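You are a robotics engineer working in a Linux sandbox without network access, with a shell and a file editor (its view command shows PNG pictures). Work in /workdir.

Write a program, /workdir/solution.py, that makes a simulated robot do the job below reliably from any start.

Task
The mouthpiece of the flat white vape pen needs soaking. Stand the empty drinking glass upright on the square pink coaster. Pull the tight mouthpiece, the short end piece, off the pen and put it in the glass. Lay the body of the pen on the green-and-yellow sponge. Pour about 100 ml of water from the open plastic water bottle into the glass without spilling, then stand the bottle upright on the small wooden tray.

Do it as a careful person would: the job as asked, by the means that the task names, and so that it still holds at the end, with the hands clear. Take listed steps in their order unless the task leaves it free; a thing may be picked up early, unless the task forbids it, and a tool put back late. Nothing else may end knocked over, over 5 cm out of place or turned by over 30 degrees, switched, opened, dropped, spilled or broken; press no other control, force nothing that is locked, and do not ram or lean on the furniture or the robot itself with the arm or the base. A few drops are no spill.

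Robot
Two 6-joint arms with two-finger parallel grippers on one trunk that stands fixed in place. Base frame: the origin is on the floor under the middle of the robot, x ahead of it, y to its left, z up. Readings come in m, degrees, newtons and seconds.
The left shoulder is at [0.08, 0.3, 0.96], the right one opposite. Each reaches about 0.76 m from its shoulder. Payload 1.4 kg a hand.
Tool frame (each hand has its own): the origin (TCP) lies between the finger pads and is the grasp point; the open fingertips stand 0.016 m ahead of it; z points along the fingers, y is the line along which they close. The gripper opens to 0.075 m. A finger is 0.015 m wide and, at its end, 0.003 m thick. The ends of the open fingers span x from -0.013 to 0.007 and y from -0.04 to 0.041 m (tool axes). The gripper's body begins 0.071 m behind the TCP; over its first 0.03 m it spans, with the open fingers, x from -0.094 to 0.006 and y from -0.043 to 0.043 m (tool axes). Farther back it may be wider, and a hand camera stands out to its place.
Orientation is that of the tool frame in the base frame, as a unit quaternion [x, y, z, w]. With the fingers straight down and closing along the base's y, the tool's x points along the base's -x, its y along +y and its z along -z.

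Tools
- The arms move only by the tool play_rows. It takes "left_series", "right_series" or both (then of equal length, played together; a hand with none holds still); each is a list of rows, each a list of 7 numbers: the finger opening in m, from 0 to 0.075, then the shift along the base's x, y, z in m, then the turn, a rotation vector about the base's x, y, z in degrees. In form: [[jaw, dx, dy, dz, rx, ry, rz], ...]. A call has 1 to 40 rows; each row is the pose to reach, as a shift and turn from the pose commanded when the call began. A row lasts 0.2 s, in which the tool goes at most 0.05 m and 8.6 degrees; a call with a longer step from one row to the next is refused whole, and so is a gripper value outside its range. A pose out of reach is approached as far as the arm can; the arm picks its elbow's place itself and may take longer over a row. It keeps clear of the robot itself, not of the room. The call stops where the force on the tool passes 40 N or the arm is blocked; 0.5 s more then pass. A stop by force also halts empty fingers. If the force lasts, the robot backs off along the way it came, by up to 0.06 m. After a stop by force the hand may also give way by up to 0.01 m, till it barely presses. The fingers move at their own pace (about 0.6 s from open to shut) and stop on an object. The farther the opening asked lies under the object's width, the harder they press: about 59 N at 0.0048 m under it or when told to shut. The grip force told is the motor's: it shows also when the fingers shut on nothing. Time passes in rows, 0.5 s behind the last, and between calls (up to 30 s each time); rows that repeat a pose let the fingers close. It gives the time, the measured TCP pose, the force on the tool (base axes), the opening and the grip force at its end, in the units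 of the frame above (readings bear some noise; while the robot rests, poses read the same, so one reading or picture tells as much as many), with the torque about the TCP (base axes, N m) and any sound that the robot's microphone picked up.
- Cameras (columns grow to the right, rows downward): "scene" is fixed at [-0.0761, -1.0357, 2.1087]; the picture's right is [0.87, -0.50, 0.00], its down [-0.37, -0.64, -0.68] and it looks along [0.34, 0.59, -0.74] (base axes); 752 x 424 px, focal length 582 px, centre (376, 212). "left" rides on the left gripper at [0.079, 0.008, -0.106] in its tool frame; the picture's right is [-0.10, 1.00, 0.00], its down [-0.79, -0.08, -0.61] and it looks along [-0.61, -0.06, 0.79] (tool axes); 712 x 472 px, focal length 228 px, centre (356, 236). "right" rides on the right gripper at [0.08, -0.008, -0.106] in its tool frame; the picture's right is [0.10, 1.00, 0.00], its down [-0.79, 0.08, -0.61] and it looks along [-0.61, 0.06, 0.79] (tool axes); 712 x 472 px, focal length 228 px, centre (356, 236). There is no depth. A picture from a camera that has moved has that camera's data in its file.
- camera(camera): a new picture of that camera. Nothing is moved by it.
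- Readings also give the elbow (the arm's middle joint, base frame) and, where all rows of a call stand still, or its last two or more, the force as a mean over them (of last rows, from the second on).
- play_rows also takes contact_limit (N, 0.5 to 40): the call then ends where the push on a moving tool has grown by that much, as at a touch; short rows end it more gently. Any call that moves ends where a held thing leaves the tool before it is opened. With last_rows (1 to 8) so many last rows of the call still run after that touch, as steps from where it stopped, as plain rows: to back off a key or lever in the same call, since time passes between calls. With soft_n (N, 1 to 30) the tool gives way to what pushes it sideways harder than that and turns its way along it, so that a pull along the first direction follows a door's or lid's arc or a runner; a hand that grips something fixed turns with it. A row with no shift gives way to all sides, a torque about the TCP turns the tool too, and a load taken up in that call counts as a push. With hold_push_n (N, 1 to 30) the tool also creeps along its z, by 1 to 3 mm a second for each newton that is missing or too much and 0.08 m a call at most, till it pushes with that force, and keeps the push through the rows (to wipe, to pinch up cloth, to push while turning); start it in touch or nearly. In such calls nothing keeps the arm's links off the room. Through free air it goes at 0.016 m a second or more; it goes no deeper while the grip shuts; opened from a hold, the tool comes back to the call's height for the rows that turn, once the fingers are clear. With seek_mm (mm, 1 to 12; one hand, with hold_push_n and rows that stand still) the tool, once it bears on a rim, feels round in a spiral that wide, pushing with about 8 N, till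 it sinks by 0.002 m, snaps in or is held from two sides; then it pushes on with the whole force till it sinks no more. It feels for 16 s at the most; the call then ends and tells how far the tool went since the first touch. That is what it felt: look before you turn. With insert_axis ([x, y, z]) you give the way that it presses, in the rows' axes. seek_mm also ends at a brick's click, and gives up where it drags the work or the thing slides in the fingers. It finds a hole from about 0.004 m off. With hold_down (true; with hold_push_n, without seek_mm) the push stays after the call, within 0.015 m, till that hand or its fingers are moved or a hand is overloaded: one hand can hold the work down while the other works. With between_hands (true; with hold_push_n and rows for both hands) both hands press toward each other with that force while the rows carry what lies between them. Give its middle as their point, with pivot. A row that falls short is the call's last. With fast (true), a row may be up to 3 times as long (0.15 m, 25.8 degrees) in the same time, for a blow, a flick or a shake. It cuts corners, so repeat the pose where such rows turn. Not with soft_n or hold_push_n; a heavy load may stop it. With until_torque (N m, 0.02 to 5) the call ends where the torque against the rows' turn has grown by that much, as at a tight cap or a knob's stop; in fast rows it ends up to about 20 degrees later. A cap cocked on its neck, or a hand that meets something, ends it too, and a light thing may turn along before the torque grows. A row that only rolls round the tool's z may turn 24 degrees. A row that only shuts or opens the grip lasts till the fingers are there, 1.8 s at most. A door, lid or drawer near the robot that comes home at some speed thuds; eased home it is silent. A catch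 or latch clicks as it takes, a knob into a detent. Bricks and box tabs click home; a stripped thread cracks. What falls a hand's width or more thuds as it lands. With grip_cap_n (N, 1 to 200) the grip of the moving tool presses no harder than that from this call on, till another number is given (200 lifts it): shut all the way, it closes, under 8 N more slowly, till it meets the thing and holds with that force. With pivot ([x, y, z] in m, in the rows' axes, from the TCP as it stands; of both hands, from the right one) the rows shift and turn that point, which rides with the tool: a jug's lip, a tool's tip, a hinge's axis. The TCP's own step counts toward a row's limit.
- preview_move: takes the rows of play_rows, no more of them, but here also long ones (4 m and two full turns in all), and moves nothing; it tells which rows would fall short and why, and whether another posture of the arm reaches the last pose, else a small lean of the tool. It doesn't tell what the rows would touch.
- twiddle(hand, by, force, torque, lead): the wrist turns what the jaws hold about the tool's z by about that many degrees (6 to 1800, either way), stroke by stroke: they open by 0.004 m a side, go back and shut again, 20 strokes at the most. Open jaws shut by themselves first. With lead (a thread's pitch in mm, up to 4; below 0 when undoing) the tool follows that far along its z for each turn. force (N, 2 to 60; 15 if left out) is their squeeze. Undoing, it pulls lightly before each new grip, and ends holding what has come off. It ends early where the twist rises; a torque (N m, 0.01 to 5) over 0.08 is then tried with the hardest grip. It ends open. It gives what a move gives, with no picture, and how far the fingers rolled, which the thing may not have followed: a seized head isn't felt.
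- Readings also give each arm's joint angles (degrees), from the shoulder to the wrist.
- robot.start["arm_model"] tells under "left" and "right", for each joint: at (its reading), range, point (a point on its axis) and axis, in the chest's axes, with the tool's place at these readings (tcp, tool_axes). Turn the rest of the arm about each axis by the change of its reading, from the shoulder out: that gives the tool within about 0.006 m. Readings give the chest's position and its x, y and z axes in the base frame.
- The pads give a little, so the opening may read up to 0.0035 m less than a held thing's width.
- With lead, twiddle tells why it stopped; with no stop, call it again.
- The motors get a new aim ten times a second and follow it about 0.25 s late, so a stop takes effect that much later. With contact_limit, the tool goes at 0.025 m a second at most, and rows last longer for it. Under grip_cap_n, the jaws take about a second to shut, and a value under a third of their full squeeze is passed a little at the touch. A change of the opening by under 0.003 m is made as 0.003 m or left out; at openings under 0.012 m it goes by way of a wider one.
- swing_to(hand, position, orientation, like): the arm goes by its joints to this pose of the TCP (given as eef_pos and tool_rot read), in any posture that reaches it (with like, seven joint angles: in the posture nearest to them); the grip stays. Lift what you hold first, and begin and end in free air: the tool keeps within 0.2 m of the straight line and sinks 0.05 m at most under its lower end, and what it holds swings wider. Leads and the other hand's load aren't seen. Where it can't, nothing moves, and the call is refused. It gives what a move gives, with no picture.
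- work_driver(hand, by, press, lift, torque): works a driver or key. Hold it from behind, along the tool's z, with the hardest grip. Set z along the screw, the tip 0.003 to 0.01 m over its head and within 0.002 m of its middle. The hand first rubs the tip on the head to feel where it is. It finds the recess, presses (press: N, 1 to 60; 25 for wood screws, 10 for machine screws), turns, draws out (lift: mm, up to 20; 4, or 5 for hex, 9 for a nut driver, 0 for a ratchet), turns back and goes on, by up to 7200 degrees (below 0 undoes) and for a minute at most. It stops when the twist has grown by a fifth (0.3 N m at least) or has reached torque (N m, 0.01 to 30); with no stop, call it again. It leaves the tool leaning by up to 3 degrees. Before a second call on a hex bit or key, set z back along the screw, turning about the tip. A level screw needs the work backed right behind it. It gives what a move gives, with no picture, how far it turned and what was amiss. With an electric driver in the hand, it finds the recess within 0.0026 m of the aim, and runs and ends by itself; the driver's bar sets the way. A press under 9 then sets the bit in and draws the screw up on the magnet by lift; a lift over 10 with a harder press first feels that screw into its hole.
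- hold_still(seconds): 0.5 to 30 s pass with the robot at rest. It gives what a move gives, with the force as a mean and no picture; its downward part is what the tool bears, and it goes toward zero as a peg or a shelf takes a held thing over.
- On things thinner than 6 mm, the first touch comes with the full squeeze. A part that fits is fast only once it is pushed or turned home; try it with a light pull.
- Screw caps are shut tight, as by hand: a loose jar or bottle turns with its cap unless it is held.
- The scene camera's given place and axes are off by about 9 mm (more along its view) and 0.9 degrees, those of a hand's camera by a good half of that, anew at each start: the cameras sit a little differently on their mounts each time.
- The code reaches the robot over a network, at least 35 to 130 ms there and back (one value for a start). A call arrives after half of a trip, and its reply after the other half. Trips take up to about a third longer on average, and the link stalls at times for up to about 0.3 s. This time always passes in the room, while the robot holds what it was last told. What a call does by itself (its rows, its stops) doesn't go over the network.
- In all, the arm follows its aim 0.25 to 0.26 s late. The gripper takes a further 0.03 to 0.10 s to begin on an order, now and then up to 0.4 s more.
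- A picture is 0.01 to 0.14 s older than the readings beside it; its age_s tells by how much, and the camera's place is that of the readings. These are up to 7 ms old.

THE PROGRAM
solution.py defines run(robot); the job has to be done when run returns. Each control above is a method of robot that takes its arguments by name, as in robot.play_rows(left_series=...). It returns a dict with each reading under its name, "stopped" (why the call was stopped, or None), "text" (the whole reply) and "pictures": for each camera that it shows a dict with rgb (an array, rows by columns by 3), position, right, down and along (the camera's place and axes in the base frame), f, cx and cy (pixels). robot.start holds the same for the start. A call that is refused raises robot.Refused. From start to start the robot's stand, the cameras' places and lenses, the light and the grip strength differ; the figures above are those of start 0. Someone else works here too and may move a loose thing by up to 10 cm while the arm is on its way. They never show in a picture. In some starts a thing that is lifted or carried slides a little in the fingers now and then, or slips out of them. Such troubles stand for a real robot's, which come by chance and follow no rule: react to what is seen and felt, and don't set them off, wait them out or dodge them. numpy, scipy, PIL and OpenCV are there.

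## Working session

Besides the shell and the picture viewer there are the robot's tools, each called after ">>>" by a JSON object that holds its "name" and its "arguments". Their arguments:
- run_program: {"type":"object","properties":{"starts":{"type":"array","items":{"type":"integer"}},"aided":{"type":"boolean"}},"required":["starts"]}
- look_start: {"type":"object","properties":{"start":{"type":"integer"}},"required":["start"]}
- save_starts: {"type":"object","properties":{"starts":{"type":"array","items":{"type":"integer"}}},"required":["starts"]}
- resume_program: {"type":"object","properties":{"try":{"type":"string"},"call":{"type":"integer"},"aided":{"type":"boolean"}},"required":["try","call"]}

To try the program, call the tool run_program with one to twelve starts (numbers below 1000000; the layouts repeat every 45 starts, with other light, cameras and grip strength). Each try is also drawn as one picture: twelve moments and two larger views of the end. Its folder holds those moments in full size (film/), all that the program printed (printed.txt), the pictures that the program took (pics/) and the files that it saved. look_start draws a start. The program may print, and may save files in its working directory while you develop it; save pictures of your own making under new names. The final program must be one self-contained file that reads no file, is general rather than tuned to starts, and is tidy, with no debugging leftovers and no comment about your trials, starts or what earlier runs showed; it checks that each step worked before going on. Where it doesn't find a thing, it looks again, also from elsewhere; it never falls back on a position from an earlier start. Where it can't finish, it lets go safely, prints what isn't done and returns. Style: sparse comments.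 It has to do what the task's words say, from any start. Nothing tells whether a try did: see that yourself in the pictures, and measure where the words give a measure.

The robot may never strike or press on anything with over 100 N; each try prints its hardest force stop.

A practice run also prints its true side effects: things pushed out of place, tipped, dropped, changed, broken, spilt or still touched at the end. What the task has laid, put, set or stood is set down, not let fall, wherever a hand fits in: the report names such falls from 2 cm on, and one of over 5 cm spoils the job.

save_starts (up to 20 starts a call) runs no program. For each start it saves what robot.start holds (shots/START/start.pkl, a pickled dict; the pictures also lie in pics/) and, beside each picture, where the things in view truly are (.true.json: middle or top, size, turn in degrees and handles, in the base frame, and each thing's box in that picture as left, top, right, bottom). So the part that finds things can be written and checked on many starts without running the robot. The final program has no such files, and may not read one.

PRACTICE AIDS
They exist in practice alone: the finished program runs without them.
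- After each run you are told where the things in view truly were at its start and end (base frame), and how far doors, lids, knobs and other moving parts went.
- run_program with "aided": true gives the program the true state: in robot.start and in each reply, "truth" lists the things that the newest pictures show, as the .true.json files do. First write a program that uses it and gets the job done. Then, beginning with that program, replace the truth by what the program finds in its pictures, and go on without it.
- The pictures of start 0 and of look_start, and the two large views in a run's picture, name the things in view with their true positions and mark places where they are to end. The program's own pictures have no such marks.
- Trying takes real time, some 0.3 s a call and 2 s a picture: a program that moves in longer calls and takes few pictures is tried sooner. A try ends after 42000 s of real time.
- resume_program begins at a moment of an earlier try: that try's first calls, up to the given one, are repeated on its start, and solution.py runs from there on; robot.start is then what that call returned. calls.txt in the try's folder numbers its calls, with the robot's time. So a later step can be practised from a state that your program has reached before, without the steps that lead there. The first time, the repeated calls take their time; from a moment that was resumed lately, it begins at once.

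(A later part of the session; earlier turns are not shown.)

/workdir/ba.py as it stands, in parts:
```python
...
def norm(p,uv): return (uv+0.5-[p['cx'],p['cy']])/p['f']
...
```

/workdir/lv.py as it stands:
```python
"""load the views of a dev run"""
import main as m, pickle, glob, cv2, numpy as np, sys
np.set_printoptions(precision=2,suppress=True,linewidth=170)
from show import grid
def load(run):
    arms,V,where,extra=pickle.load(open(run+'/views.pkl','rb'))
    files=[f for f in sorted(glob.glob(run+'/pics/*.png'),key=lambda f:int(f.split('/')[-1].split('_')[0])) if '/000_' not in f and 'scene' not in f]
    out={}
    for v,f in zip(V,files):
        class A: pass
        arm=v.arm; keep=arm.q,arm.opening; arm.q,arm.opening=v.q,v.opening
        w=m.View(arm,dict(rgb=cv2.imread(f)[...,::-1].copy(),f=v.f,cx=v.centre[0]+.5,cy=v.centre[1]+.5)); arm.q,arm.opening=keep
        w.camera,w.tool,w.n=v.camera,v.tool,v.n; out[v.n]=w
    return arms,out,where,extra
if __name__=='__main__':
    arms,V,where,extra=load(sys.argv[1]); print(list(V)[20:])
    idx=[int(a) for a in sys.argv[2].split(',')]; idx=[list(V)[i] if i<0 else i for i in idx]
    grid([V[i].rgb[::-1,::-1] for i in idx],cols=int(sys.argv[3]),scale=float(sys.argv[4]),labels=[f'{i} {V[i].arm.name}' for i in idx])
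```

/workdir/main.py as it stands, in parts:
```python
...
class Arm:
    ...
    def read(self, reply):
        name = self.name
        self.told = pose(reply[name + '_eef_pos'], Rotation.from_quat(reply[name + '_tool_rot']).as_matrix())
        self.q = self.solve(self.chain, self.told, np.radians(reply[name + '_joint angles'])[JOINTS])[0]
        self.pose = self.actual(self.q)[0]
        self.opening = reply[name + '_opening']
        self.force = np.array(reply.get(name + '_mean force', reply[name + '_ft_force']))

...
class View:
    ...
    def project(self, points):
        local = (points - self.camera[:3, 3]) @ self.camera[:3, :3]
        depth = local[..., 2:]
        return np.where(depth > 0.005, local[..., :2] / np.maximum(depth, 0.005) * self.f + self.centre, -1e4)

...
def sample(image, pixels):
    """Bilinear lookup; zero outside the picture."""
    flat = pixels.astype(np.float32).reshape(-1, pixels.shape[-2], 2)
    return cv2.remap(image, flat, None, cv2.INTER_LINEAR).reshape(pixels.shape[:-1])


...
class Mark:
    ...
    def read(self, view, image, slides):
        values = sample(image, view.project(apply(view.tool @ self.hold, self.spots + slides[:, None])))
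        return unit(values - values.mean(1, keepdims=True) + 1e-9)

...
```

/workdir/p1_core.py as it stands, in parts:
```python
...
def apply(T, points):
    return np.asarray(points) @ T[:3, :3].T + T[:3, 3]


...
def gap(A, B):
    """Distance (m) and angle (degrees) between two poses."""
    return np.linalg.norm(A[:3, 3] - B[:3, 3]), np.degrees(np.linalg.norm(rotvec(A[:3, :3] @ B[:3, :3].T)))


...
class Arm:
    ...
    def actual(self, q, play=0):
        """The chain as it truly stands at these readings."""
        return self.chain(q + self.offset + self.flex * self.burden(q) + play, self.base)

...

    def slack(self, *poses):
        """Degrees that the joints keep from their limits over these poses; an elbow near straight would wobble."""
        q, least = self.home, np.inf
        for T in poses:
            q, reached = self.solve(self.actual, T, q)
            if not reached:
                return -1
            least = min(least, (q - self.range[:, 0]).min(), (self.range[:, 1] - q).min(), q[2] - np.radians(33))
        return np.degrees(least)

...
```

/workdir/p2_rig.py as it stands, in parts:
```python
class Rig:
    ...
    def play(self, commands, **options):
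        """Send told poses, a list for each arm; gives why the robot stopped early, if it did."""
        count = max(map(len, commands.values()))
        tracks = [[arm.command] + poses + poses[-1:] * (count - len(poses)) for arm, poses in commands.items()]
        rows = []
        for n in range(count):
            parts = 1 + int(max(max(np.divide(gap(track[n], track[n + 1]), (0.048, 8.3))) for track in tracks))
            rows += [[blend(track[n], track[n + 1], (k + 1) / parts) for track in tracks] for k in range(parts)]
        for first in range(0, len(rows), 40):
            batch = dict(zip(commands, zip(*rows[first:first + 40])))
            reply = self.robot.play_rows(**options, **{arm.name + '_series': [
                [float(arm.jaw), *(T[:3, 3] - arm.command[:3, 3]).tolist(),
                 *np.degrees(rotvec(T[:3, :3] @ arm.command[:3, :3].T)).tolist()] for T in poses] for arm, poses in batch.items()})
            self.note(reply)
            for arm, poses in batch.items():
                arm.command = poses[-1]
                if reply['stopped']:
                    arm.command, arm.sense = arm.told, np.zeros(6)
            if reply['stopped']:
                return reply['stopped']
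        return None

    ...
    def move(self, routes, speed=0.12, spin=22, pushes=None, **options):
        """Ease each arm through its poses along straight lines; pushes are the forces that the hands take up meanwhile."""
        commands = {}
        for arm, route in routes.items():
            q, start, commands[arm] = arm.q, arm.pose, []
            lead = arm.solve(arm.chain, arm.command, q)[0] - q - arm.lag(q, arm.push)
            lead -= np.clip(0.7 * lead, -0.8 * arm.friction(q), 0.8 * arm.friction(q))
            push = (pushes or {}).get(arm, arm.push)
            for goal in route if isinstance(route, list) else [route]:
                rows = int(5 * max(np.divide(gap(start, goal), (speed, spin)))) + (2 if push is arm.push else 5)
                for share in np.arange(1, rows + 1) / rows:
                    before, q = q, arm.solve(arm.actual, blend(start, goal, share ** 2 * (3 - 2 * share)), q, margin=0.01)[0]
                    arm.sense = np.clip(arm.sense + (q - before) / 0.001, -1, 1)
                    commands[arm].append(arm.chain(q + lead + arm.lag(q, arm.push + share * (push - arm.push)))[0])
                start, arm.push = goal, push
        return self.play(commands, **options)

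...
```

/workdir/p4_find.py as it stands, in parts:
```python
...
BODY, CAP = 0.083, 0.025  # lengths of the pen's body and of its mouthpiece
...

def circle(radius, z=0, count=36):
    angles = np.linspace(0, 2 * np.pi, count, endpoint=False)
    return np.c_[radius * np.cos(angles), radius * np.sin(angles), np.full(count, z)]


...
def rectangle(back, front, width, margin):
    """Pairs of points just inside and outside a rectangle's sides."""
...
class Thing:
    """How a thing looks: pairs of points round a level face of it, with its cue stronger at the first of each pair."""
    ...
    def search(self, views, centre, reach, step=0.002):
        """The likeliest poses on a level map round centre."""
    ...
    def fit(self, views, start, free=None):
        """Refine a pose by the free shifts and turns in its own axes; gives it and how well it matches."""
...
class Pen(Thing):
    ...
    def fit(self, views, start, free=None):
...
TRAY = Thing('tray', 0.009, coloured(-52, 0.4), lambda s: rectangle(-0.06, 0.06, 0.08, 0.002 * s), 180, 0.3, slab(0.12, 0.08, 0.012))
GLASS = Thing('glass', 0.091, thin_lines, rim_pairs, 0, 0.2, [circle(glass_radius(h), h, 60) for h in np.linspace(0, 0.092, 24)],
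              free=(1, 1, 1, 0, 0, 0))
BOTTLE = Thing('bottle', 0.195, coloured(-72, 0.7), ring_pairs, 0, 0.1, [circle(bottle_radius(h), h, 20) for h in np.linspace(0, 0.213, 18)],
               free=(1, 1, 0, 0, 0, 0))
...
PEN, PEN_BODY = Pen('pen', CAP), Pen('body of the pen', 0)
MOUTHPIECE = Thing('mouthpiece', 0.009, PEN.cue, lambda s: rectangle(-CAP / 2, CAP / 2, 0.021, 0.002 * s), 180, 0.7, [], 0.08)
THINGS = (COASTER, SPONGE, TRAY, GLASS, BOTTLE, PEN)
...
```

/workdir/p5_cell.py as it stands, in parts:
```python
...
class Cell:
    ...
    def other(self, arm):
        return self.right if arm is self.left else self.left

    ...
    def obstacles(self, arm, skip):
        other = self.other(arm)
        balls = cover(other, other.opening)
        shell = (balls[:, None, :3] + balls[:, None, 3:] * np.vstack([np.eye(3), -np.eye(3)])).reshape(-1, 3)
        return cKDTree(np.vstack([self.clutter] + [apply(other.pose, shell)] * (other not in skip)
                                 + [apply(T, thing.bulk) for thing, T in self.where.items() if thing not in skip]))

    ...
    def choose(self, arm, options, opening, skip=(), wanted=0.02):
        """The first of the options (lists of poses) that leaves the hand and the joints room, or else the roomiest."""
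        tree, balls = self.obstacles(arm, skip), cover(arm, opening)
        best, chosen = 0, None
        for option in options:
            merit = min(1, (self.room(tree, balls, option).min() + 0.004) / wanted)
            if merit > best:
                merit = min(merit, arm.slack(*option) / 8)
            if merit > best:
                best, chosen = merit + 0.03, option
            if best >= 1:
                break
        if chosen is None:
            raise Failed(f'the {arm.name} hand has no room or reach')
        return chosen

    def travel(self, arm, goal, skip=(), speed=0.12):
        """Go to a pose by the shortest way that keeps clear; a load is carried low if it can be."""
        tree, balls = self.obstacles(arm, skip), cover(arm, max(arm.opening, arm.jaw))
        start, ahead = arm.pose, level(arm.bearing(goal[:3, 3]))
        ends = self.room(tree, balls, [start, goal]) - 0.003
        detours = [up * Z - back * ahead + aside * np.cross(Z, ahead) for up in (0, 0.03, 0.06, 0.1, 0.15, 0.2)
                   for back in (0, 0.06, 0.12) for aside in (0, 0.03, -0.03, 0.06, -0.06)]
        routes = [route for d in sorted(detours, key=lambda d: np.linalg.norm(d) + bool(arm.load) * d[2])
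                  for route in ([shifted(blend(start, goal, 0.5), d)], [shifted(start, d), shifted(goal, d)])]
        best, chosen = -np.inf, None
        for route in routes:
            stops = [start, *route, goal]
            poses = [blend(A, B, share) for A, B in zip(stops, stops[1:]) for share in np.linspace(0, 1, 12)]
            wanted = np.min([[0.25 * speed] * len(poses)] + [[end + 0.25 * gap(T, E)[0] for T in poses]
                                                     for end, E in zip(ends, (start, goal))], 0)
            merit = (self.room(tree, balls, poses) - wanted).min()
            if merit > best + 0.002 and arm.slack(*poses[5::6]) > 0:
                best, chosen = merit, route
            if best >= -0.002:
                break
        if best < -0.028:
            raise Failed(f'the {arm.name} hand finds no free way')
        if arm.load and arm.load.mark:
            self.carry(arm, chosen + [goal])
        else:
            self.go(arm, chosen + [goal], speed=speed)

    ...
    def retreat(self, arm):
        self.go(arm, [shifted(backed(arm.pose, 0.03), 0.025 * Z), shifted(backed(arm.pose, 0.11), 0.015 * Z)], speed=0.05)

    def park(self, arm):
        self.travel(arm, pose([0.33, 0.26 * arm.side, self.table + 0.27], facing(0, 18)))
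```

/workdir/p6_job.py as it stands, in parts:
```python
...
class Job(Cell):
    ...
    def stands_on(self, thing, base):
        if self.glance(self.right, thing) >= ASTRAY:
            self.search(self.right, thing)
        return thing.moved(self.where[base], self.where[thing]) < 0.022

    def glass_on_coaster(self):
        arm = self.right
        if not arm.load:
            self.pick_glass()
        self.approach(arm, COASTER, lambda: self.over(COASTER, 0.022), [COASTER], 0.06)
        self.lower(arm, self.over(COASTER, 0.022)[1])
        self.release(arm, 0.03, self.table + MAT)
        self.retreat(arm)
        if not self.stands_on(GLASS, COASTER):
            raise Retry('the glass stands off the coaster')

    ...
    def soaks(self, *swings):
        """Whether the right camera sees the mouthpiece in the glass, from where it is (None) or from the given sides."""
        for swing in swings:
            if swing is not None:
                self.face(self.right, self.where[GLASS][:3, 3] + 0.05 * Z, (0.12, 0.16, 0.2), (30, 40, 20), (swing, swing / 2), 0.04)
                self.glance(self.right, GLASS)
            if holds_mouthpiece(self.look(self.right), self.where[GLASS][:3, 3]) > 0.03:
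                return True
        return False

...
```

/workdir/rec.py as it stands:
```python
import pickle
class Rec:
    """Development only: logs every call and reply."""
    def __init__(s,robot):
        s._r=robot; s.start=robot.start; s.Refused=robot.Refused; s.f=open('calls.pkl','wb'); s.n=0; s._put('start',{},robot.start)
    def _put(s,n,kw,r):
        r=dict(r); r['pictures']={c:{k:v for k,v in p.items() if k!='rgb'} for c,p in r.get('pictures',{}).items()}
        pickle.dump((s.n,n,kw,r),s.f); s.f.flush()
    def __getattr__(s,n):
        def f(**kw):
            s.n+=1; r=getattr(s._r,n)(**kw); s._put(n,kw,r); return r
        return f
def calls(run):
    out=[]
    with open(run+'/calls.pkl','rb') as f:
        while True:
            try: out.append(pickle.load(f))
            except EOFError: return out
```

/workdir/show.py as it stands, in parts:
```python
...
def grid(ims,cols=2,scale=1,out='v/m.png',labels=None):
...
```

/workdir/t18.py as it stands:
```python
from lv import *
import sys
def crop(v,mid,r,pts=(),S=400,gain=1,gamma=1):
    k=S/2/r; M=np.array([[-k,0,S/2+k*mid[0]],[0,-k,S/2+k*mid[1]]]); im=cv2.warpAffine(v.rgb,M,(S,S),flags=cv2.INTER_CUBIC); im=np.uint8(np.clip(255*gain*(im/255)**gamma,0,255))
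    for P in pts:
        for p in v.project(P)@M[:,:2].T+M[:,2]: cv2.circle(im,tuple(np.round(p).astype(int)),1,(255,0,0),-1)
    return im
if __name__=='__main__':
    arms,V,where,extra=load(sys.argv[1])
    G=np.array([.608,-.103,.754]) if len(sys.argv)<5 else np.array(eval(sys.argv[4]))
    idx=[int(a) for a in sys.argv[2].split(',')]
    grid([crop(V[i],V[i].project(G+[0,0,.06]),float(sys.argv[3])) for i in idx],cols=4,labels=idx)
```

>>> {"name": "run_program", "arguments": {"starts": [19,10], "aided": true}}

```text
start 19: the program ran to its end; ended at 345 s after 227 calls; force stops 0; side effects: cell dish was pushed out of place; picture: runs/021_start19/film.png
truly, at the start (base frame, m): drinking glass middle [0.48, -0.22, 0.796], turned -90.0 degrees; coaster middle [0.61, -0.1, 0.752], turned -90.0 degrees; vape pen middle [0.459, 0.282, 0.756], turned 68.0 degrees; vape mouthpiece middle [0.509, 0.262, 0.756], turned 68.0 degrees; sponge middle [0.45, -0.09, 0.766]; water bottle middle [0.62, -0.26, 0.856], turned -90.0 degrees; wooden tray middle [0.48, -0.35, 0.756], turned 0.0 degrees; end of the coiled cable middle [0.396, 0.368, 0.756], turned -79.0 degrees; studio headphones middle [0.482, 0.095, 0.792], turned -66.0 degrees; headphone cable middle [0.393, 0.3, 0.655]; B5 piano key middle [0.655, 0.306, 0.792], turned to -0.0 degrees (shut 0.0, open 3.0); A5 piano key middle [0.656, 0.331, 0.792], turned to -0.0 degrees (shut 0.0, open 3.0); G5 piano key middle [0.657, 0.357, 0.792], turned to -0.0 degrees (shut 0.0, open 3.0); C6 piano key middle [0.664, 0.285, 0.792], turned to -0.0 degrees (shut 0.0, open 3.0); F5 piano key middle [0.657, 0.382, 0.792], turned to -0.0 degrees (shut 0.0, open 3.0); chequered mouse pad middle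 [0.534, 0.522, 0.751], turned -91.0 degrees
truly, at the end (base frame, m): drinking glass middle [0.612, -0.095, 0.8], turned -84.0 degrees; coaster middle [0.61, -0.1, 0.752], turned -90.0 degrees; vape pen middle [0.447, -0.092, 0.788], turned -16.0 degrees; vape mouthpiece middle [0.514, -0.245, 0.762], turned -37.0 degrees; sponge middle [0.45, -0.09, 0.766]; water bottle middle [0.62, -0.26, 0.856], turned -90.0 degrees; wooden tray middle [0.526, -0.303, 0.756], turned 35.0 degrees; studio headphones middle [0.482, 0.095, 0.792], turned -66.0 degrees; headphone cable middle [0.393, 0.3, 0.655]; B5 piano key middle [0.655, 0.306, 0.792], turned to -0.0 degrees (shut 0.0, open 3.0); A5 piano key middle [0.656, 0.331, 0.792], turned to -0.0 degrees (shut 0.0, open 3.0); C6 piano key middle [0.664, 0.285, 0.792], turned to -0.0 degrees (shut 0.0, open 3.0); G5 piano key middle [0.657, 0.357, 0.792], turned to -0.0 degrees (shut 0.0, open 3.0); F5 piano key middle [0.657, 0.382, 0.792], turned to -0.0 degrees (shut 0.0, open 3.0); E5 piano key middle [0.659, 0.401, 0.792], turned to -0.0 degrees (shut 0.0, open 3.0); chequered mouse pad middle [0.534, 0.522, 0.751], turned -91.0 degrees
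truly, parts that move: B5 piano key turns from 0 (shut) to 3 (open) degrees: -0 at the start, -0 to -0 on the way, -0 at the end; A5 piano key turns from 0 (shut) to 3 (open) degrees: -0 at the start, -0 to -0 on the way, -0 at the end; G5 piano key turns from 0 (shut) to 3 (open) degrees: -0 at the start, -0 to -0 on the way, -0 at the end; C6 piano key turns from 0 (shut) to 3 (open) degrees: -0 at the start, -0 to -0 on the way, -0 at the end; F5 piano key turns from 0 (shut) to 3 (open) degrees: -0 at the start, -0 to -0 on the way, -0 at the end; E5 piano key turns from 0 (shut) to 3 (open) degrees: -0 at the start, -0 to -0 on the way, -0 at the end; D5 piano key turns from 0 (shut) to 3 (open) degrees: -0 at the start, -0 to -0 on the way, -0 at the end; C5 piano key turns from 0 (shut) to 3 (open) degrees: -0 at the start, -0 to -0 on the way, -0 at the end

start 10: the program ran to its end; ended at 663 s after 445 calls; force stops 1, the hardest at 52 N; side effects: none; picture: runs/021_start10/film.png
truly, at the start (base frame, m): drinking glass middle [0.48, -0.17, 0.796], turned -90.0 degrees; coaster middle [0.61, -0.05, 0.752], turned -90.0 degrees; vape pen middle [0.459, 0.332, 0.756], turned 68.0 degrees; vape mouthpiece middle [0.509, 0.312, 0.756], turned 68.0 degrees; sponge middle [0.45, -0.04, 0.766]; water bottle middle [0.62, -0.21, 0.856], turned -90.0 degrees; wooden tray middle [0.48, -0.3, 0.756], turned 0.0 degrees; end of the coiled cable middle [0.396, 0.418, 0.756], turned -79.0 degrees; studio headphones middle [0.482, 0.145, 0.792], turned -66.0 degrees; headphone cable middle [0.393, 0.35, 0.655]; B5 piano key middle [0.655, 0.356, 0.792], turned to -0.0 degrees (shut 0.0, open 3.0); C6 piano key middle [0.664, 0.335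, 0.792], turned to -0.0 degrees (shut 0.0, open 3.0); A5 piano key middle [0.656, 0.381, 0.792], turned to -0.0 degrees (shut 0.0, open 3.0); G5 piano key middle [0.657, 0.407, 0.792], turned to -0.0 degrees (shut 0.0, open 3.0); F5 piano key middle [0.657, 0.432, 0.792], turned to -0.0 degrees (shut 0.0, open 3.0); A sharp 5 piano key middle [0.692, 0.366, 0.798], turned to -0.0 degrees (shut 0.0, open 3.0)
truly, at the end (base frame, m): drinking glass middle [0.614, -0.05, 0.8], turned -89.0 degrees; coaster middle [0.61, -0.05, 0.752], turned -90.0 degrees; vape pen middle [0.463, 0.333, 0.756], turned 70.0 degrees; vape mouthpiece middle [0.542, -0.205, 0.756], turned -142.0 degrees; sponge middle [0.45, -0.04, 0.766]; water bottle middle [0.62, -0.21, 0.856], turned -90.0 degrees; wooden tray middle [0.506, -0.298, 0.756], turned 9.0 degrees; end of the coiled cable middle [0.396, 0.418, 0.756], turned -80.0 degrees; studio headphones middle [0.511, 0.108, 0.792], turned -43.0 degrees; headphone cable middle [0.385, 0.311, 0.654]; B5 piano key middle [0.655, 0.356, 0.792], turned to -0.0 degrees (shut 0.0, open 3.0); C6 piano key middle [0.664, 0.335, 0.792], turned to -0.0 degrees (shut 0.0, open 3.0); A5 piano key middle [0.656, 0.381, 0.792], turned to -0.0 degrees (shut 0.0, open 3.0); G5 piano key middle [0.657, 0.407, 0.792], turned to -0.0 degrees (shut 0.0, open 3.0); F5 piano key middle [0.657, 0.432, 0.792], turned to -0.0 degrees (shut 0.0, open 3.0); A sharp 5 piano key middle [0.692, 0.366, 0.798], turned to -0.0 degrees (shut 0.0, open 3.0)
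truly, parts that move: B5 piano key turns from 0 (shut) to 3 (open) degrees: -0 at the start, -0 to -0 on the way, -0 at the end; C6 piano key turns from 0 (shut) to 3 (open) degrees: -0 at the start, -0 to -0 on the way, -0 at the end; A5 piano key turns from 0 (shut) to 3 (open) degrees: -0 at the start, -0 to -0 on the way, -0 at the end; G5 piano key turns from 0 (shut) to 3 (open) degrees: -0 at the start, -0 to -0 on the way, -0 at the end; F5 piano key turns from 0 (shut) to 3 (open) degrees: -0 at the start, -0 to -0 on the way, -0 at the end; A sharp 5 piano key turns from 0 (shut) to 3 (open) degrees: -0 at the start, -0 to -0 on the way, -0 at the end; E5 piano key turns from 0 (shut) to 3 (open) degrees: -0 at the start, -0 to -0 on the way, -0 at the end; D5 piano key turns from 0 (shut) to 3 (open) degrees: -0 at the start, -0 to -0 on the way, -0 at the end
Not done: putting the mouthpiece in the glass, laying the pen's body on the sponge, pouring the water, standing the bottle on the tray (the right hand has no room or reach)
```

```bash
cd /workdir && for r in 19 10; do grep "find mouth\|RECOVER\|holds_m\|memory\|find pen 20" runs/021_start$r/log.txt | cut -c1-100 | sed 's/find mouthpiece/M/' | tr '\n' ';' | cut -c1-1900; echo; echo; done; cat > t45.py <<'E'
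from t18 import *
ims=[];lab=[]
for run,P in(('runs/021_start19',[.514,-.245,.758]),('runs/021_start10',[.542,-.205,.756])):
    arms,V,where,extra=load(run); P=np.array(P); k=0
    for i,v in V.items():
        d=np.linalg.norm(v.camera[:3,3]-P)
        if i>88 and d<.33 and m.sample(v.free,v.project(P[None]))[0]>0 and k<5: ims.append(crop(v,v.project(P),.05*v.f/d,S=280)); lab.append(i); k+=1
grid(ims,cols=5,labels=lab)
E
python t45.py && echo ok
```

```text
[29] find pen 20 (495 266 750 h-22) [0.59, 0.48, 0.44, 0.41];[90] RECOVER the right arm was stopped: its load is gone;[96] holds_mouthpiece 0.0093;[99] holds_mouthpiece 0.0062;[105] M 3 (331 -198 750 h158) [0.9, 0.65, 0.64];[108] M 1 (259 -84 750 h37) [0.88, 0.88, 0.83, 0.52];[114] M 3 None [0.64, 0.61, 0.4];[120] M 3 (444 -338 750 h153) [0.81, 0.79, 0.53];[122] M 1 (447 -342 750 h153) [0.84, 0.81, 0.81, 0.81];[124] M 1 (443 -341 750 h153) [0.85, 0.82, 0.82, 0.75];[130] RECOVER the fingers missed the mouthpiece;[134] holds_mouthpiece 0.0;[137] holds_mouthpiece 0.0031;[143] M 3 (297 -165 750 h144) [0.89, 0.73, 0.7];[146] M 1 (285 -51 750 h100) [0.85, 0.83, 0.77, 0.46];[152] M 3 None [0.59, 0.46, 0.4];[158] M 3 (450 -337 750 h151) [0.81, 0.8, 0.53];[160] M 1 (449 -347 750 h156) [0.83, 0.83, 0.82, 0.78];[162] M 1 (448 -348 750 h156) [0.86, 0.84, 0.84, 0.81];[167] RECOVER the fingers missed the mouthpiece;[171] holds_mouthpiece 0.0123;[174] holds_mouthpiece 0.0;[180] M 3 (329 -210 750 h119) [0.81, 0.79, 0.7];[183] M 1 (330 -214 750 h112) [0.9, 0.8, 0.74, 0.73];[185] M 1 (267 -248 750 h136) [0.87, 0.84, 0.78, 0.74];[191] M 3 None [0.62, 0.62, 0.61];[197] M 3 (452 -341 750 h155) [0.78, 0.76, 0.48];[199] M 1 (448 -343 750 h148) [0.8, 0.8, 0.8, 0.78];[201] M 1 (446 -342 750 h150) [0.81, 0.79, 0.77, 0.75];[209] RECOVER the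 fingers missed the mouthpiece;[213] holds_mouthpiece 0.0556;[227] memory 329;


[29] find pen 20 (497 315 751 h-22) [0.75, 0.56, 0.43, 0.4];[93] RECOVER the right arm was stopped: its load is gone;[99] holds_mouthpiece 0.0123;[102] holds_mouthpiece 0.0031;[108] M 3 (441 -290 751 h127) [0.77, 0.77, 0.76];[111] M 1 (440 -288 751 h123) [0.82, 0.82, 0.8, 0.78];[113] M 1 (441 -288 751 h129) [0.86, 0.85, 0.85, 0.83];[121] RECOVER the fingers missed the mouthpiece;[125] holds_mouthpiece 0.0123;[128] holds_mouthpiece 0.0031;[134] M 3 (448 -289 751 h27) [0.81, 0.79, 0.65];[137] M 1 (444 -290 751 h28) [0.83, 0.82, 0.82, 0.77];[139] M 1 (442 -293 751 h30) [0.9, 0.86, 0.84, 0.81];[147] RECOVER the fingers missed the mouthpiece;[151] holds_mouthpiece 0.0154;[154] holds_mouthpiece 0.0031;[160] M 3 (300 -420 751 h104) [0.9, 0.64, 0.52];[163] M 1 (189 -500 751 h12) [1.0, 0.82, 0.79, 0.3];[169] M 3 (449 -297 751 h152) [0.73, 0.7, 0.57];[171] M 1 (453 -300 751 h151) [0.9, 0.89, 0.89, 0.86];[173] M 1 (454 -304 751 h142) [0.9, 0.87, 0.86, 0.81];[179] RECOVER the fingers missed the mouthpiece;[183] holds_mouthpiece 0.0123;[186] holds_mouthpiece 0.0031;[192] M 3 (448 -296 751 h29) [0.79, 0.69, 0.63];[195] M 1 (538 -208 751 h125) [0.99, 0.99, 0.84, 0.79];[201] M 3 None [0.65, 0.63, 0.54];[207] M 3 (539 -207 751 h128) [0.81, 0.74, 0.52];[213] M 3 (446 -291 751 h130) [0.78, 0.57, 0.54];[215] M 1 (448 -292 751 h142) [0.83, 0.83, 0.82, 0.78];[217] M 1 (449 -292 751 h150) [0.88, 0.83, 0.83, 0.79];[222] RECOVER the fingers missed the mouthpiece;[226] holds_mouthpiece 0.0154;[229] holds_mouthpiece 0.0062;[235] M 3 (342 -181 751 h113) [0.83, 0.8, 0.78];[238] M 1 (274 -259 751 h86) [0.84, 0.79, 0.73, 0.25];[244] M 3 (254 -350 751 h4) [0.9, 0.68, 0.61];[246] M 1 (226 -469 751 h73) [0.79, 0.76, 0.62, 0.42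];[252] M 3 (431 -288 751 h18) [0.77, 0.64, 0.62];[254] M 1 (431 -288 751 h21) [0.83, 0.83, 0.78, 0.73];[256] M 1 (338 -243 751 h102) [0.83, 0.69, 0.67, 0.53];[262] M 3 (291 -161


ok
```

View /workdir/v/m.png

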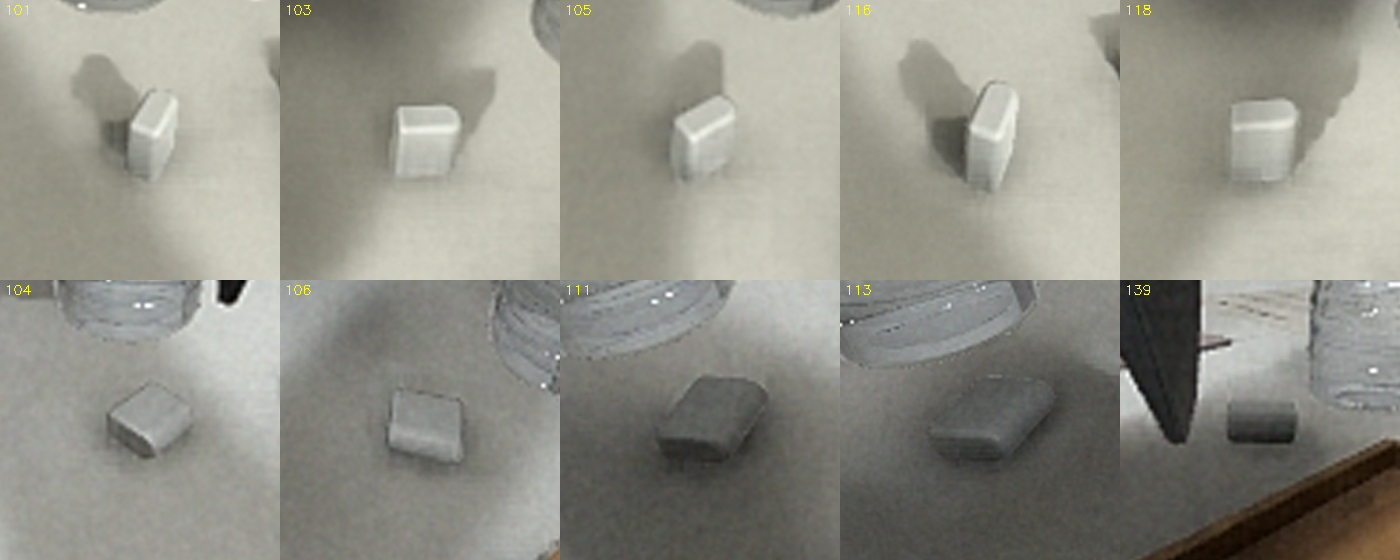

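```bash
cd /workdir && python - <<'E'
from rec import calls
last=None
for n,name,kw,r in calls('runs/021_start10'):
    for t in r.get('truth',[]):
        if t['name']=='studio headphones' and t['centre']!=last: print(n,t['centre'],end='; '); last=t['centre']
    if r.get('stopped'): print('\nSTOP',n,r['stopped'][:200])
E
grep -n "stopped\|stop" runs/021_start10/log.txt | grep move | cut -c1-250
```

```text
0 [0.482, 0.145, 0.792]; 298 [0.511, 0.108, 0.792]; 
STOP 298 stopped in row 15 (right hand): the force on the tool passed its limit at 52 N (the readings are from after the stop) (hand on the other arm); the commanded pose is now the measured one
283:[298] move r 2 [518. 279. 807.] off [  34.7  682.4 -137.6] 80.4 F [6. 8. 0.] o40.0 stopped in row 15 (right hand): the force on the tool passed its limit at 52 N (the readings are from after the stop) (hand on the other arm); the com
```

```bash
cd /workdir && sed -n 270,286p runs/021_start10/log.txt | cut -c1-140; python - <<'E'
from rec import calls
import numpy as np
C=calls('runs/021_start10')
for n,name,kw,r in C[292:300]:
    if 'right_joint angles' in r: print(n,r['right_joint angles'],r['time_s'],len(kw.get('right_series',[])))
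print(C[0][3]['arm_model']['right']['range'])
E
```

```text
[277] move r 2 [276. -77. 923.] off [-87.7 223.1  15.4] 87.7 F [1. 1. 4.] o40.0 
[280] move r 2 [280. -90. 926.] off [-60.3 184.7 -18.5] 103.0 F [ 3. -0. -2.] o40.0 
[281] find mouthpiece 3 None [0.0, 0.0, 0.0]
[282] move r 2 [280. -90. 927.] off [-197.   127.3   11.5] 119.8 F [-1. -1.  1.] o40.0 
[284] move r 2 [282. -90. 927.] off [-203.4  206.6   11.6] 75.3 F [ 0. -1.  2.] o40.0 
[286] move r 2 [ 382.  257. 1094.] off [-99.6 513.9 149.6] 102.2 F [-1. -4.  0.] o40.0 
[287] find mouthpiece 3 None [0.0, 0.0, 0.0]
[288] move r 2 [ 383.  294. 1111.] off [-112.5  341.3  204.2] 117.2 F [ -4. -10.   3.] o40.0 
[290] move r 2 [ 383.  297. 1118.] off [-126.7  383.7  211. ] 115.8 F [-3. -7.  0.] o40.0 
[292] move r 2 [ 390.  282. 1105.] off [-98.7 362.6 160.4] 114.8 F [ 1.  5. -2.] o40.0 
[293] find mouthpiece 3 None [0.0, 0.0, 0.0]
[294] move r 2 [ 396.  291. 1061.] off [-114.8  672.7  154.3] 133.2 F [ 2.  6. -3.] o40.0 
[296] move r 2 [ 473.  305. 1032.] off [-24.8 740.6 124.9] 115.7 F [-6. -4.  4.] o40.0 
[298] move r 2 [518. 279. 807.] off [  34.7  682.4 -137.6] 80.4 F [6. 8. 0.] o40.0 stopped in row 15 (right hand): the force on the tool pas
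[298] RECOVER the right arm was stopped: stopped in row 15 (right hand): the force on the tool passed its limit at 52 N (the readings are fr
[299] move l 2 [458. 350. 798.] off [ 0.9 20.1 -0.6] 3.8 F [ 3.  9. -1.] o20.8 
[300] move r 3 [553. -71. 918.] off [ -1.2  -4.9 -11. ] 1.5 F [-11.  -5.  -3.] o40.0 
292 [64.2, 61.7, 0.0, 69.6, -87.1, 104.9, -4.2] 414.9 30
294 [62.2, 65.5, 0.0, 69.9, -87.1, 97.8, -1.1] 417.0 34
296 [56.9, 94.5, 0.0, 18.1, -66.5, 96.0, 1.1] 419.5 36
298 [54.8, 86.2, 0.0, 29.5, -7.7, 101.9, -10.5] 423.2 35
299 [54.6, 86.1, 0.0, 29.7, -7.7, 101.9, -9.6] 425.0 0
[[-148.0, 173.0], [-88.0, 118.0], [0.0, 0.0], [2.0, 175.0], [-88.0, 88.0], [2.0, 178.0], [-118.0, 118.0]]
```

```bash
cd /workdir && sed -n 254,270p runs/021_start10/log.txt | cut -c1-120; python - <<'E'
from rec import calls
import numpy as np
C=calls('runs/021_start10')
for n,name,kw,r in C[260:282]:
    if 'right_joint angles' in r: print(n,r['right_joint angles'],len(kw.get('right_series',[])))
E
```

```text
[256] glance mouthpiece 104 [ 431. -288.  751.]
[257] move r 2 [ 228. -313.  887.] off [-154.6  -50.5  -19.7] 11.5 F [ 0. -0.  2.] o40.0 
[259] move r 2 [ 228. -313.  887.] off [-156.5    4.2  -19.8] 70.6 F [ 1. -0.  1.] o40.0 
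[261] move r 2 [ 228. -313.  887.] off [-134.6  -22.5  -57.4] 40.7 F [ 1. -2.  1.] o40.0 
[262] find mouthpiece 3 (291 -161 751 h67) [0.87, 0.8, 0.78]
[263] move r 2 [ 301. -320.  984.] off [ 41.3 -85.8 112.9] 100.6 F [ 1. -2.  3.] o40.0 
[264] find mouthpiece 1 None [0.0, 0.0, 0.0, 0.0]
[264] glance mouthpiece inf [ 291. -161.  751.]
[265] move r 2 [ 296. -217.  783.] off [  59.5  -54.9 -123.7] 60.2 F [ 1. -3.  2.] o40.0 
[267] move r 2 [ 296. -217.  783.] off [  31.    -8.7 -124.2] 97.7 F [ 0. -2.  1.] o40.0 
[270] move r 2 [ 368. -232.  787.] off [ 135.2  -35.7 -157.4] 58.1 F [-3. -2.  1.] o40.0 
[271] find mouthpiece 3 (409 -268 751 h3) [0.73, 0.69, 0.62]
[272] move r 2 [307. -42. 897.] off [-57.  229.2   6.4] 130.6 F [-4.  1.  0.] o40.0 
[273] find mouthpiece 1 None [0.0, 0.0, 0.0, 0.0]
[273] glance mouthpiece inf [ 409. -268.  751.]
[275] move r 2 [274. -73. 916.] off [-85.1 172.1   9.1] 125.5 F [ 5.  2. -3.] o40.0 
[277] move r 2 [276. -77. 923.] off [-87.7 223.1  15.4] 87.7 F [1. 1. 4.] o40.0 
261 [-4.3, -31.3, 0.0, 148.0, 45.4, 97.1, 29.1] 12
263 [-10.6, -82.1, 0.0, 174.9, 2.2, 87.0, 22.2] 30
265 [55.2, 36.9, 0.0, 135.2, 31.4, 162.0, 84.1] 36
267 [55.2, 37.1, 0.0, 135.2, 31.4, 162.0, 84.1] 36
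269 [40.0, 17.7, 0.0, 155.8, -13.6, 141.1, 53.3] 40
270 [29.6, 17.8, 0.0, 148.5, -19.0, 130.6, 28.9] 4
272 [20.6, 23.9, 0.0, 119.9, 41.8, 9.2, -118.2] 29
274 [20.6, 23.8, 0.0, 120.0, 39.9, 9.1, -116.4] 40
275 [23.0, -9.7, 0.0, 163.2, -37.8, 32.0, -38.4] 10
277 [20.5, 8.6, 0.0, 172.4, -86.6, 29.9, -26.0] 29
279 [20.6, 8.7, 0.0, 172.7, -87.7, 30.0, -25.2] 40
280 [20.7, -2.2, 0.0, 175.1, -75.6, 36.8, -30.3] 10
```

```bash
cd /workdir && sed -n 249,253p runs/021_start10/log.txt | cut -c1-120; python - <<'E'
from rec import calls
import numpy as np
C=calls('runs/021_start10')
for k in (255,257,259):
    n,name,kw,r=C[k]; print(n,len(kw['right_series']),np.round(kw['right_series'][-1],3)); print(r['text'][:700].split('left_eef')[0]); print([l[:260] for l in r['text'].splitlines() if not l.startswith(('left','right_','chest','time'))])
E
grep -c "" /dev/null; python - <<'E'
import glob,re,collections
from rec import calls
cnt=collections.Counter()
for run in glob.glob('/workdir/runs/02*'):
    for n,name,kw,r in calls(run)[1:]:
        if name=='play_rows':
            for l in r['text'].splitlines():
                if not l.startswith(('left_','right_','chest','time')): cnt[(run[-11:] if 'row' in l else '',re.sub(r'[-\d.]+','#',l)[:110])]+=1
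for k,v in cnt.most_common(25): print(v,k)
E
```

```text
[253] move r 2 [ 212. -317.  908.] off [-143.    -4.4   36.8] 59.7 F [ 1. -0.  1.] o40.0 
[254] find mouthpiece 1 (431 -288 751 h21) [0.83, 0.83, 0.78, 0.73]
[254] glance mouthpiece 3 [ 431. -288.  751.]
[255] move r 1 [ 228. -313.  887.] off [-167.7  -13.4   71.7] 58.8 F [ 1. -1.  1.] o40.0 
[256] find mouthpiece 1 (338 -243 751 h102) [0.83, 0.69, 0.67, 0.53]
255 16 [ 4.0000e-02  6.7000e-02 -9.0000e-03 -4.4000e-02 -3.4113e+01 -4.0906e+01
  2.7920e+01]
time_s: 373.7

["right hand out of reach, approached as far as the arm can: row 6 (row 6: the arm would meet the robot's body; short by 0.009 m and 6.0 degrees)", "right joints allow a turn about the tool's z of: [90.0, 0.0]"]
257 17 [ 4.0000e-02  7.9000e-02  6.9000e-02 -1.7700e-01 -4.7465e+01 -3.3382e+01
  1.8913e+01]
time_s: 374.7

["right hand out of reach, approached as far as the arm can: row 1 (row 1: the arm would meet the robot's body; short by 0.007 m and 8.0 degrees)", "right joints allow a turn about the tool's z of: [90.0, 0.0]"]
259 20 [ 4.0000e-02 -8.2000e-02  4.9000e-02 -1.8300e-01 -3.1971e+01 -5.8375e+01
  1.9855e+01]
time_s: 375.6

["right hand out of reach, approached as far as the arm can: row 1 (row 1: the arm would meet the robot's body; short by 0.005 m and 3.0 degrees)", "right joints allow a turn about the tool's z of: [90.0, 0.0]"]
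0
1165 ('', "right joints allow a turn about the tool's z of: [#, #]")
366 ('', "left joints allow a turn about the tool's z of: [#, #]")
88 ('', 'stops so far: #, the hardest at # N')
10 ('021_start10', "right hand out of reach, approached as far as the arm can: row # (row #: the arm would meet the robot's body; ")
10 ('021_start10', 'right hand out of reach, approached as far as the arm can: row # (row #: joint # at its end (# is at the shoul')
9 ('', 'heard: pop')
2 ('021_start10', 'right hand out of reach, approached as far as the arm can: row # (row #: the arm would meet the other arm; sho')
1 ('021_start19', "right hand out of reach, approached as far as the arm can: row # (row #: the arm would meet the robot's body; ")
1 ('/020_start8', 'right hand out of reach, approached as far as the arm can: row # (row #: the arm would meet the other arm; sho')
1 ('021_start10', "right hand out of reach, approached as far as the arm can: row # (row #: the arm can't take that pose from thi")
1 ('021_start10', 'right hand out of reach, approached as far as the arm can: row # (row #: the arm is stretched; short by # m an')
1 ('021_start10', 'stopped in row # (right hand): the force on the tool passed its limit at # N (the readings are from after the ')
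1 ('020_start16', 'right hand out of reach, approached as far as the arm can: row # (row #: the arm would meet the other arm; sho')
```

```bash
cd /workdir && python - <<'E'
import glob,re
from rec import calls
for run in sorted(glob.glob('runs/01[3-9]*')+glob.glob('runs/020*')):
    try: C=calls(run)
    except Exception: continue
    for n,name,kw,r in C[1:]:
        if 'out of reach' in r.get('text',''):
            print(run,n,len(kw.get('right_series',kw.get('left_series'))),[l[:230] for l in r['text'].splitlines() if 'out of reach' in l])
            if '020' in run: print(''.join(l[:110]+'\n' for l in open(run+'/log.txt').read().splitlines() if l.startswith(tuple('[%d]'%k for k in range(n-2,n+4)))))
E
```

```text
runs/018_start2 195 2 ['right hand out of reach, approached as far as the arm can: row 1 (row 1: the arm would meet the other arm; short by 0.006 m and 2.0 degrees)']
runs/018_start2 197 2 ['right hand out of reach, approached as far as the arm can: row 2 (row 2: the arm would meet the other arm; short by 0.004 m and 2.0 degrees)']
runs/018_start2 199 2 ['right hand out of reach, approached as far as the arm can: row 2 (row 2: the arm would meet the other arm; short by 0.004 m and 2.0 degrees)']
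runs/018_start2 201 2 ['right hand out of reach, approached as far as the arm can: row 2 (row 2: the arm would meet the other arm; short by 0.004 m and 1.0 degrees)']
runs/018_start2 204 2 ['right hand out of reach, approached as far as the arm can: row 2 (row 2: the arm would meet the other arm; short by 0.005 m and 2.0 degrees)']
runs/018_start2 207 2 ['right hand out of reach, approached as far as the arm can: row 1 (row 1: the arm would meet the other arm; short by 0.004 m and 1.0 degrees)']
runs/018_start2 210 3 ['right hand out of reach, approached as far as the arm can: row 1 (row 1: the arm would meet the other arm; short by 0.004 m and 1.0 degrees)']
runs/018_start2 213 3 ['right hand out of reach, approached as far as the arm can: row 1 (row 1: the arm would meet the other arm; short by 0.005 m and 1.0 degrees)']
runs/018_start2 216 3 ['right hand out of reach, approached as far as the arm can: row 1 (row 1: the arm would meet the other arm; short by 0.006 m and 1.0 degrees)']
runs/018_start2 219 3 ['right hand out of reach, approached as far as the arm can: row 1 (row 1: the arm would meet the other arm; short by 0.007 m and 1.0 degrees)']
runs/018_start2 222 4 ['right hand out of reach, approached as far as the arm can: row 2 (row 2: the arm would meet the other arm; short by 0.003 m and 2.0 degrees)']
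runs/018_start2 226 31 ['right hand out of reach, approached as far as the arm can: row 3 (row 3: joint 4 at its end (1 is at the shoulder); short by 0.021 m and 2.0 degrees)']
runs/020_start16 236 22 ['right hand out of reach, approached as far as the arm can: row 20 (row 20: the arm would meet the other arm; short by 0.004 m and 0.0 degrees)']
[234] move r 2 [ 431. -379.  896.] off [-0.3 -0.4 -1.2] 0.2 F [ 4. -0. -2.] o74.7 
[235] find bottle 1 (521 -399 755 h-12) [0.38, 0.36, 0.12, 0.05]
[235] glance bottle 6 [ 522. -400.  756.]
[236] move r 3 [ 295. -263. 1038.] off [-34.7  -3.4  16.9] 0.4 F [-0. -0.  1.] o74.7 
[237] move l 3 [ 329.  260. 1021.] off [-1.2  0.4 -0.3] 0.2 F [4. 1. 1.] o32.0 

runs/020_start8 242 22 ['right hand out of reach, approached as far as the arm can: row 20 (row 20: the arm would meet the other arm; short by 0.016 m and 0.0 degrees)']
[240] move r 2 [ 429. -378.  895.] off [0.3 0.3 0. ] 0.1 F [ 3. -3. -2.] o75.0 
[241] find bottle 1 (520 -399 753 h-12) [0.29, 0.27, 0.1, 0.01]
[241] glance bottle 2 [ 526. -401.  756.]
[242] move r 3 [ 289. -289. 1018.] off [-41.4 -29.   -0.4] 0.5 F [-2. -1. -3.] o75.0 
[243] move l 2 [ 330.  259. 1019.] off [-0.3 -0.9  0.3] 0.6 F [ 1. -1. -3.] o31.9 
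```

```bash
cd /workdir && grep -E "^\[(18[6-9]|19[0-9]|20[0-4])\] (tilt|move)" runs/018_start2/log.txt | cut -c1-90; grep -E "move l" runs/018_start2/log.txt | tail -3 | cut -c1-60;  python - <<'E'
from rec import calls
for n,name,kw,r in calls('/workdir/runs/018_start2')[193:196]:
    if 'left_elbow' in r: print(n,r['left_elbow'],r['right_elbow'],r['left_eef_pos'],r['right_eef_pos'],r['right_joint angles'])
E
```

```text
[186] move r 1 [ 650. -140.  873.] off [-1.2 -0.1 -3.8] 0.6 F [-8. -5. -2.] o36.3 
[187] tilt 97.6
[189] move r 1 [ 651. -139.  878.] off [-0.2  0.8 -1.8] 0.6 F [ 6.  3. -6.] o36.3 
[190] tilt 99.6
[192] move r 1 [ 650. -140.  880.] off [-0.6  0.3 -3.1] 1.1 F [ 2.  0. -5.] o36.3 
[193] tilt 101.6
[195] move r 1 [ 650. -140.  880.] off [-0.5  0.1 -5.9] 3.1 F [ 2.  0. -5.] o36.3 
[196] tilt 103.6
[197] move r 1 [ 650. -140.  880.] off [-0.4 -0.1 -5.5] 2.7 F [ 2.  1. -3.] o36.3 
[198] tilt 103.6
[199] move r 1 [ 650. -141.  882.] off [-0.3 -1.3 -3.6] 1.9 F [ 4.  0. -4.] o36.3 
[200] tilt 103.6
[201] move r 1 [ 650. -141.  882.] off [-0.3 -1.3 -3.6] 1.9 F [ 2. -0. -4.] o36.0 
[202] tilt 103.6
[204] move r 1 [ 650. -141.  882.] off [-0.3 -1.4 -5. ] 2.9 F [ 2.  0. -3.] o36.0 
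[104] move l 1 [451. -29. 795.] off [ 1.4 -1.3  5.7] 0.3 F [
[106] move l 2 [462.  20. 885.] off [-1.   0.8 -3. ] 0.6 F [
[108] move l 2 [517.   4. 907.] off [ 0.5 -1.  -0.2] 0.4 F [
195 [0.179, 0.2159, 1.192] [0.2519, -0.2099, 1.141] [0.5121, -0.0121, 0.9348] [0.6466, -0.1405, 0.8873] [25.2, 46.8, 0.0, 91.6, -16.4, 113.1, -91.3]
```

```bash
cd /workdir && python - <<'E'
import glob,numpy as np
from rec import calls
for side in('left','right'):
    Q=np.array([r[side+'_joint angles'] for run in glob.glob('runs/020*') for n,name,kw,r in calls(run) if side+'_joint angles' in r])
    print(side,Q.min(0),Q.max(0))
for run in('runs/021_start19','runs/021_start10'):
  for n,name,kw,r in calls(run)[1:]:
    if "robot's body" in r.get('text',''): print(n,r['right_joint angles'],r['right_eef_pos'],r['right_elbow']); break
E
```

```text
left [-25.7 -10.    0.   42.1 -18.7  33.7 -84.6] [ 57.3  66.9   0.  138.   82.9 114.9  43.4]
right [-25.6 -13.8   0.   34.2 -63.4  21.2 -88.9] [ 44.9  68.3   0.  169.5  82.6 123.8  44.5]
184 [9.4, -18.0, 0.0, 162.0, 1.3, 77.6, -17.5] [0.2857, -0.2396, 0.8273] [-0.001, -0.31, 1.211]
249 [-1.8, -34.2, 0.0, 144.1, 54.4, 101.7, 30.9] [0.2106, -0.3161, 0.9085] [-0.068, -0.2962, 1.1779]
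```

```bash
cd /workdir && python - <<'E'
def sub(f,a,b):
    s=open(f).read(); assert s.count(a)==1,(f,a,s.count(a)); open(f,'w').write(s.replace(a,b))
f='p2_rig.py'
sub(f,'''            for arm, poses in batch.items():
                arm.command = poses[-1]
                if reply['stopped']:
                    arm.command, arm.sense = arm.told, np.zeros(6)
            if reply['stopped']:
                return reply['stopped']
''','''            stop = reply['stopped'] or next((line for line in reply['text'].splitlines() if 'out of reach' in line), None)
            for arm, poses in batch.items():
                arm.command = poses[-1]
                if stop:
                    arm.command, arm.sense = arm.told, np.zeros(6)
            if stop:
                return stop
''')
sub(f,'''                start, arm.push = goal, push
''','''                if max(np.divide(gap(arm.actual(q)[0], goal), (0.02, 8))) > 1 or abs(q - before).max() > 0.4:
                    return 'its joints cannot follow the way'
                start, arm.push = goal, push
''')
sub('p1_core.py','''    def slack(self, *poses):
        """Degrees that the joints keep from their limits over these poses; an elbow near straight would wobble."""
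        q, least = self.home, np.inf
''','''    def slack(self, poses, q):
        """Degrees that the joints keep from their limits on the way from q through poses; an elbow near straight would wobble."""
        least = np.inf
''')
f='p5_cell.py'
sub(f,"arm.slack(*option) / 8","arm.slack(option, arm.home) / 8")
sub(f,"arm.slack(*poses[5::6]) > 0","arm.slack(poses[3::4], arm.q) > 0")
sub(f,'''        shell = (balls[:, None, :3] + balls[:, None, 3:] * np.vstack([np.eye(3), -np.eye(3)])).reshape(-1, 3)
        return cKDTree(np.vstack([self.clutter] + [apply(other.pose, shell)] * (other not in skip)
''','''        forearm = np.linspace(*other.actual(other.q)[1][[2, 4]], 10)
        centres, radii = np.vstack([apply(other.pose, balls[:, :3]), forearm]), np.r_[balls[:, 3], [0.05] * len(forearm)]
        shell = (centres[:, None] + radii[:, None, None] * np.vstack([np.eye(3), -np.eye(3)])).reshape(-1, 3)
        return cKDTree(np.vstack([self.clutter] + [shell] * (other not in skip)
''')
f='p6_job.py'
sub(f,'''        self.retreat(arm)
        if not self.stands_on(BOTTLE, TRAY):''','''        self.retreat(arm)
        self.park(self.left)
        if not self.stands_on(BOTTLE, TRAY):''')
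sub(f,"self.where[GLASS][:3, 3]) > 0.03:","self.where[GLASS][:3, 3]) > 0.07:")
f='p4_find.py'
sub(f,"MOUTHPIECE = Thing('mouthpiece', 0.009, PEN.cue, lambda s: rectangle(-CAP / 2, CAP / 2, 0.021, 0.002 * s), 180, 0.7, [], 0.08)",
"MOUTHPIECE = Thing('mouthpiece', 0.009, pale, lambda s: rectangle(-CAP / 2, CAP / 2, 0.021, 0.002 * s), 180, 0.72, [], 0.08)")
sub(f,"def circle(",'''def pale(view):
    """Brightness, with all that is dark or coloured, and what borders on it, blanked out."""
    blank = cv2.dilate(np.uint8((np.abs(view.tint) > 0.2) | (view.shade < -1.6)), np.ones((3, 3), np.uint8))
    return np.where(blank, -9, view.shade)


def circle(''')
E
sh build.sh; cat > t46.py <<'E'
from t18 import *
import re
for run,P in(('runs/021_start19',[.514,-.245,.758]),('runs/021_start10',[.542,-.205,.756])):
    arms,V,where,extra=load(run); L=open(run+'/log.txt').read(); out=[]
    for x in re.findall(r'\[(\d+)\] find mouthpiece 3 ',L)[:9]:
        vs=[v for n,v in V.items() if n<=int(x)][-3:]; c=np.array([.5,-.2,.75])
        F=sorted([m.MOUTHPIECE.fit(vs,s) for s in m.MOUTHPIECE.search(vs,c,[.2,.25])],key=lambda f:-f[1])
        out.append(' '.join('%s%.2f'%('*' if np.linalg.norm(T[:2,3]-P[:2])<.015 else '',q) for T,q in F))
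    print(run,' | '.join(out))
E
python t46.py
```

```text
runs/021_start19 0.70 0.66 *0.44 | 0.60 0.60 0.60 | 0.63 0.57 0.57 | 0.70 0.67 0.58 | 0.70 0.66 0.59 | 0.65 0.55 0.48 | 0.73 0.65 0.56 | 0.67 0.65 0.59 | 0.64 0.61 0.58
runs/021_start10 *0.81 *0.78 0.57 | 0.62 0.57 0.56 | 0.57 0.56 0.56 | 0.63 0.51 0.49 | 0.63 0.56 0.55 | 0.61 0.57 0.54 | *0.86 *0.77 0.57 | *0.82 *0.75 *0.58 | 0.66 0.62 0.59
```

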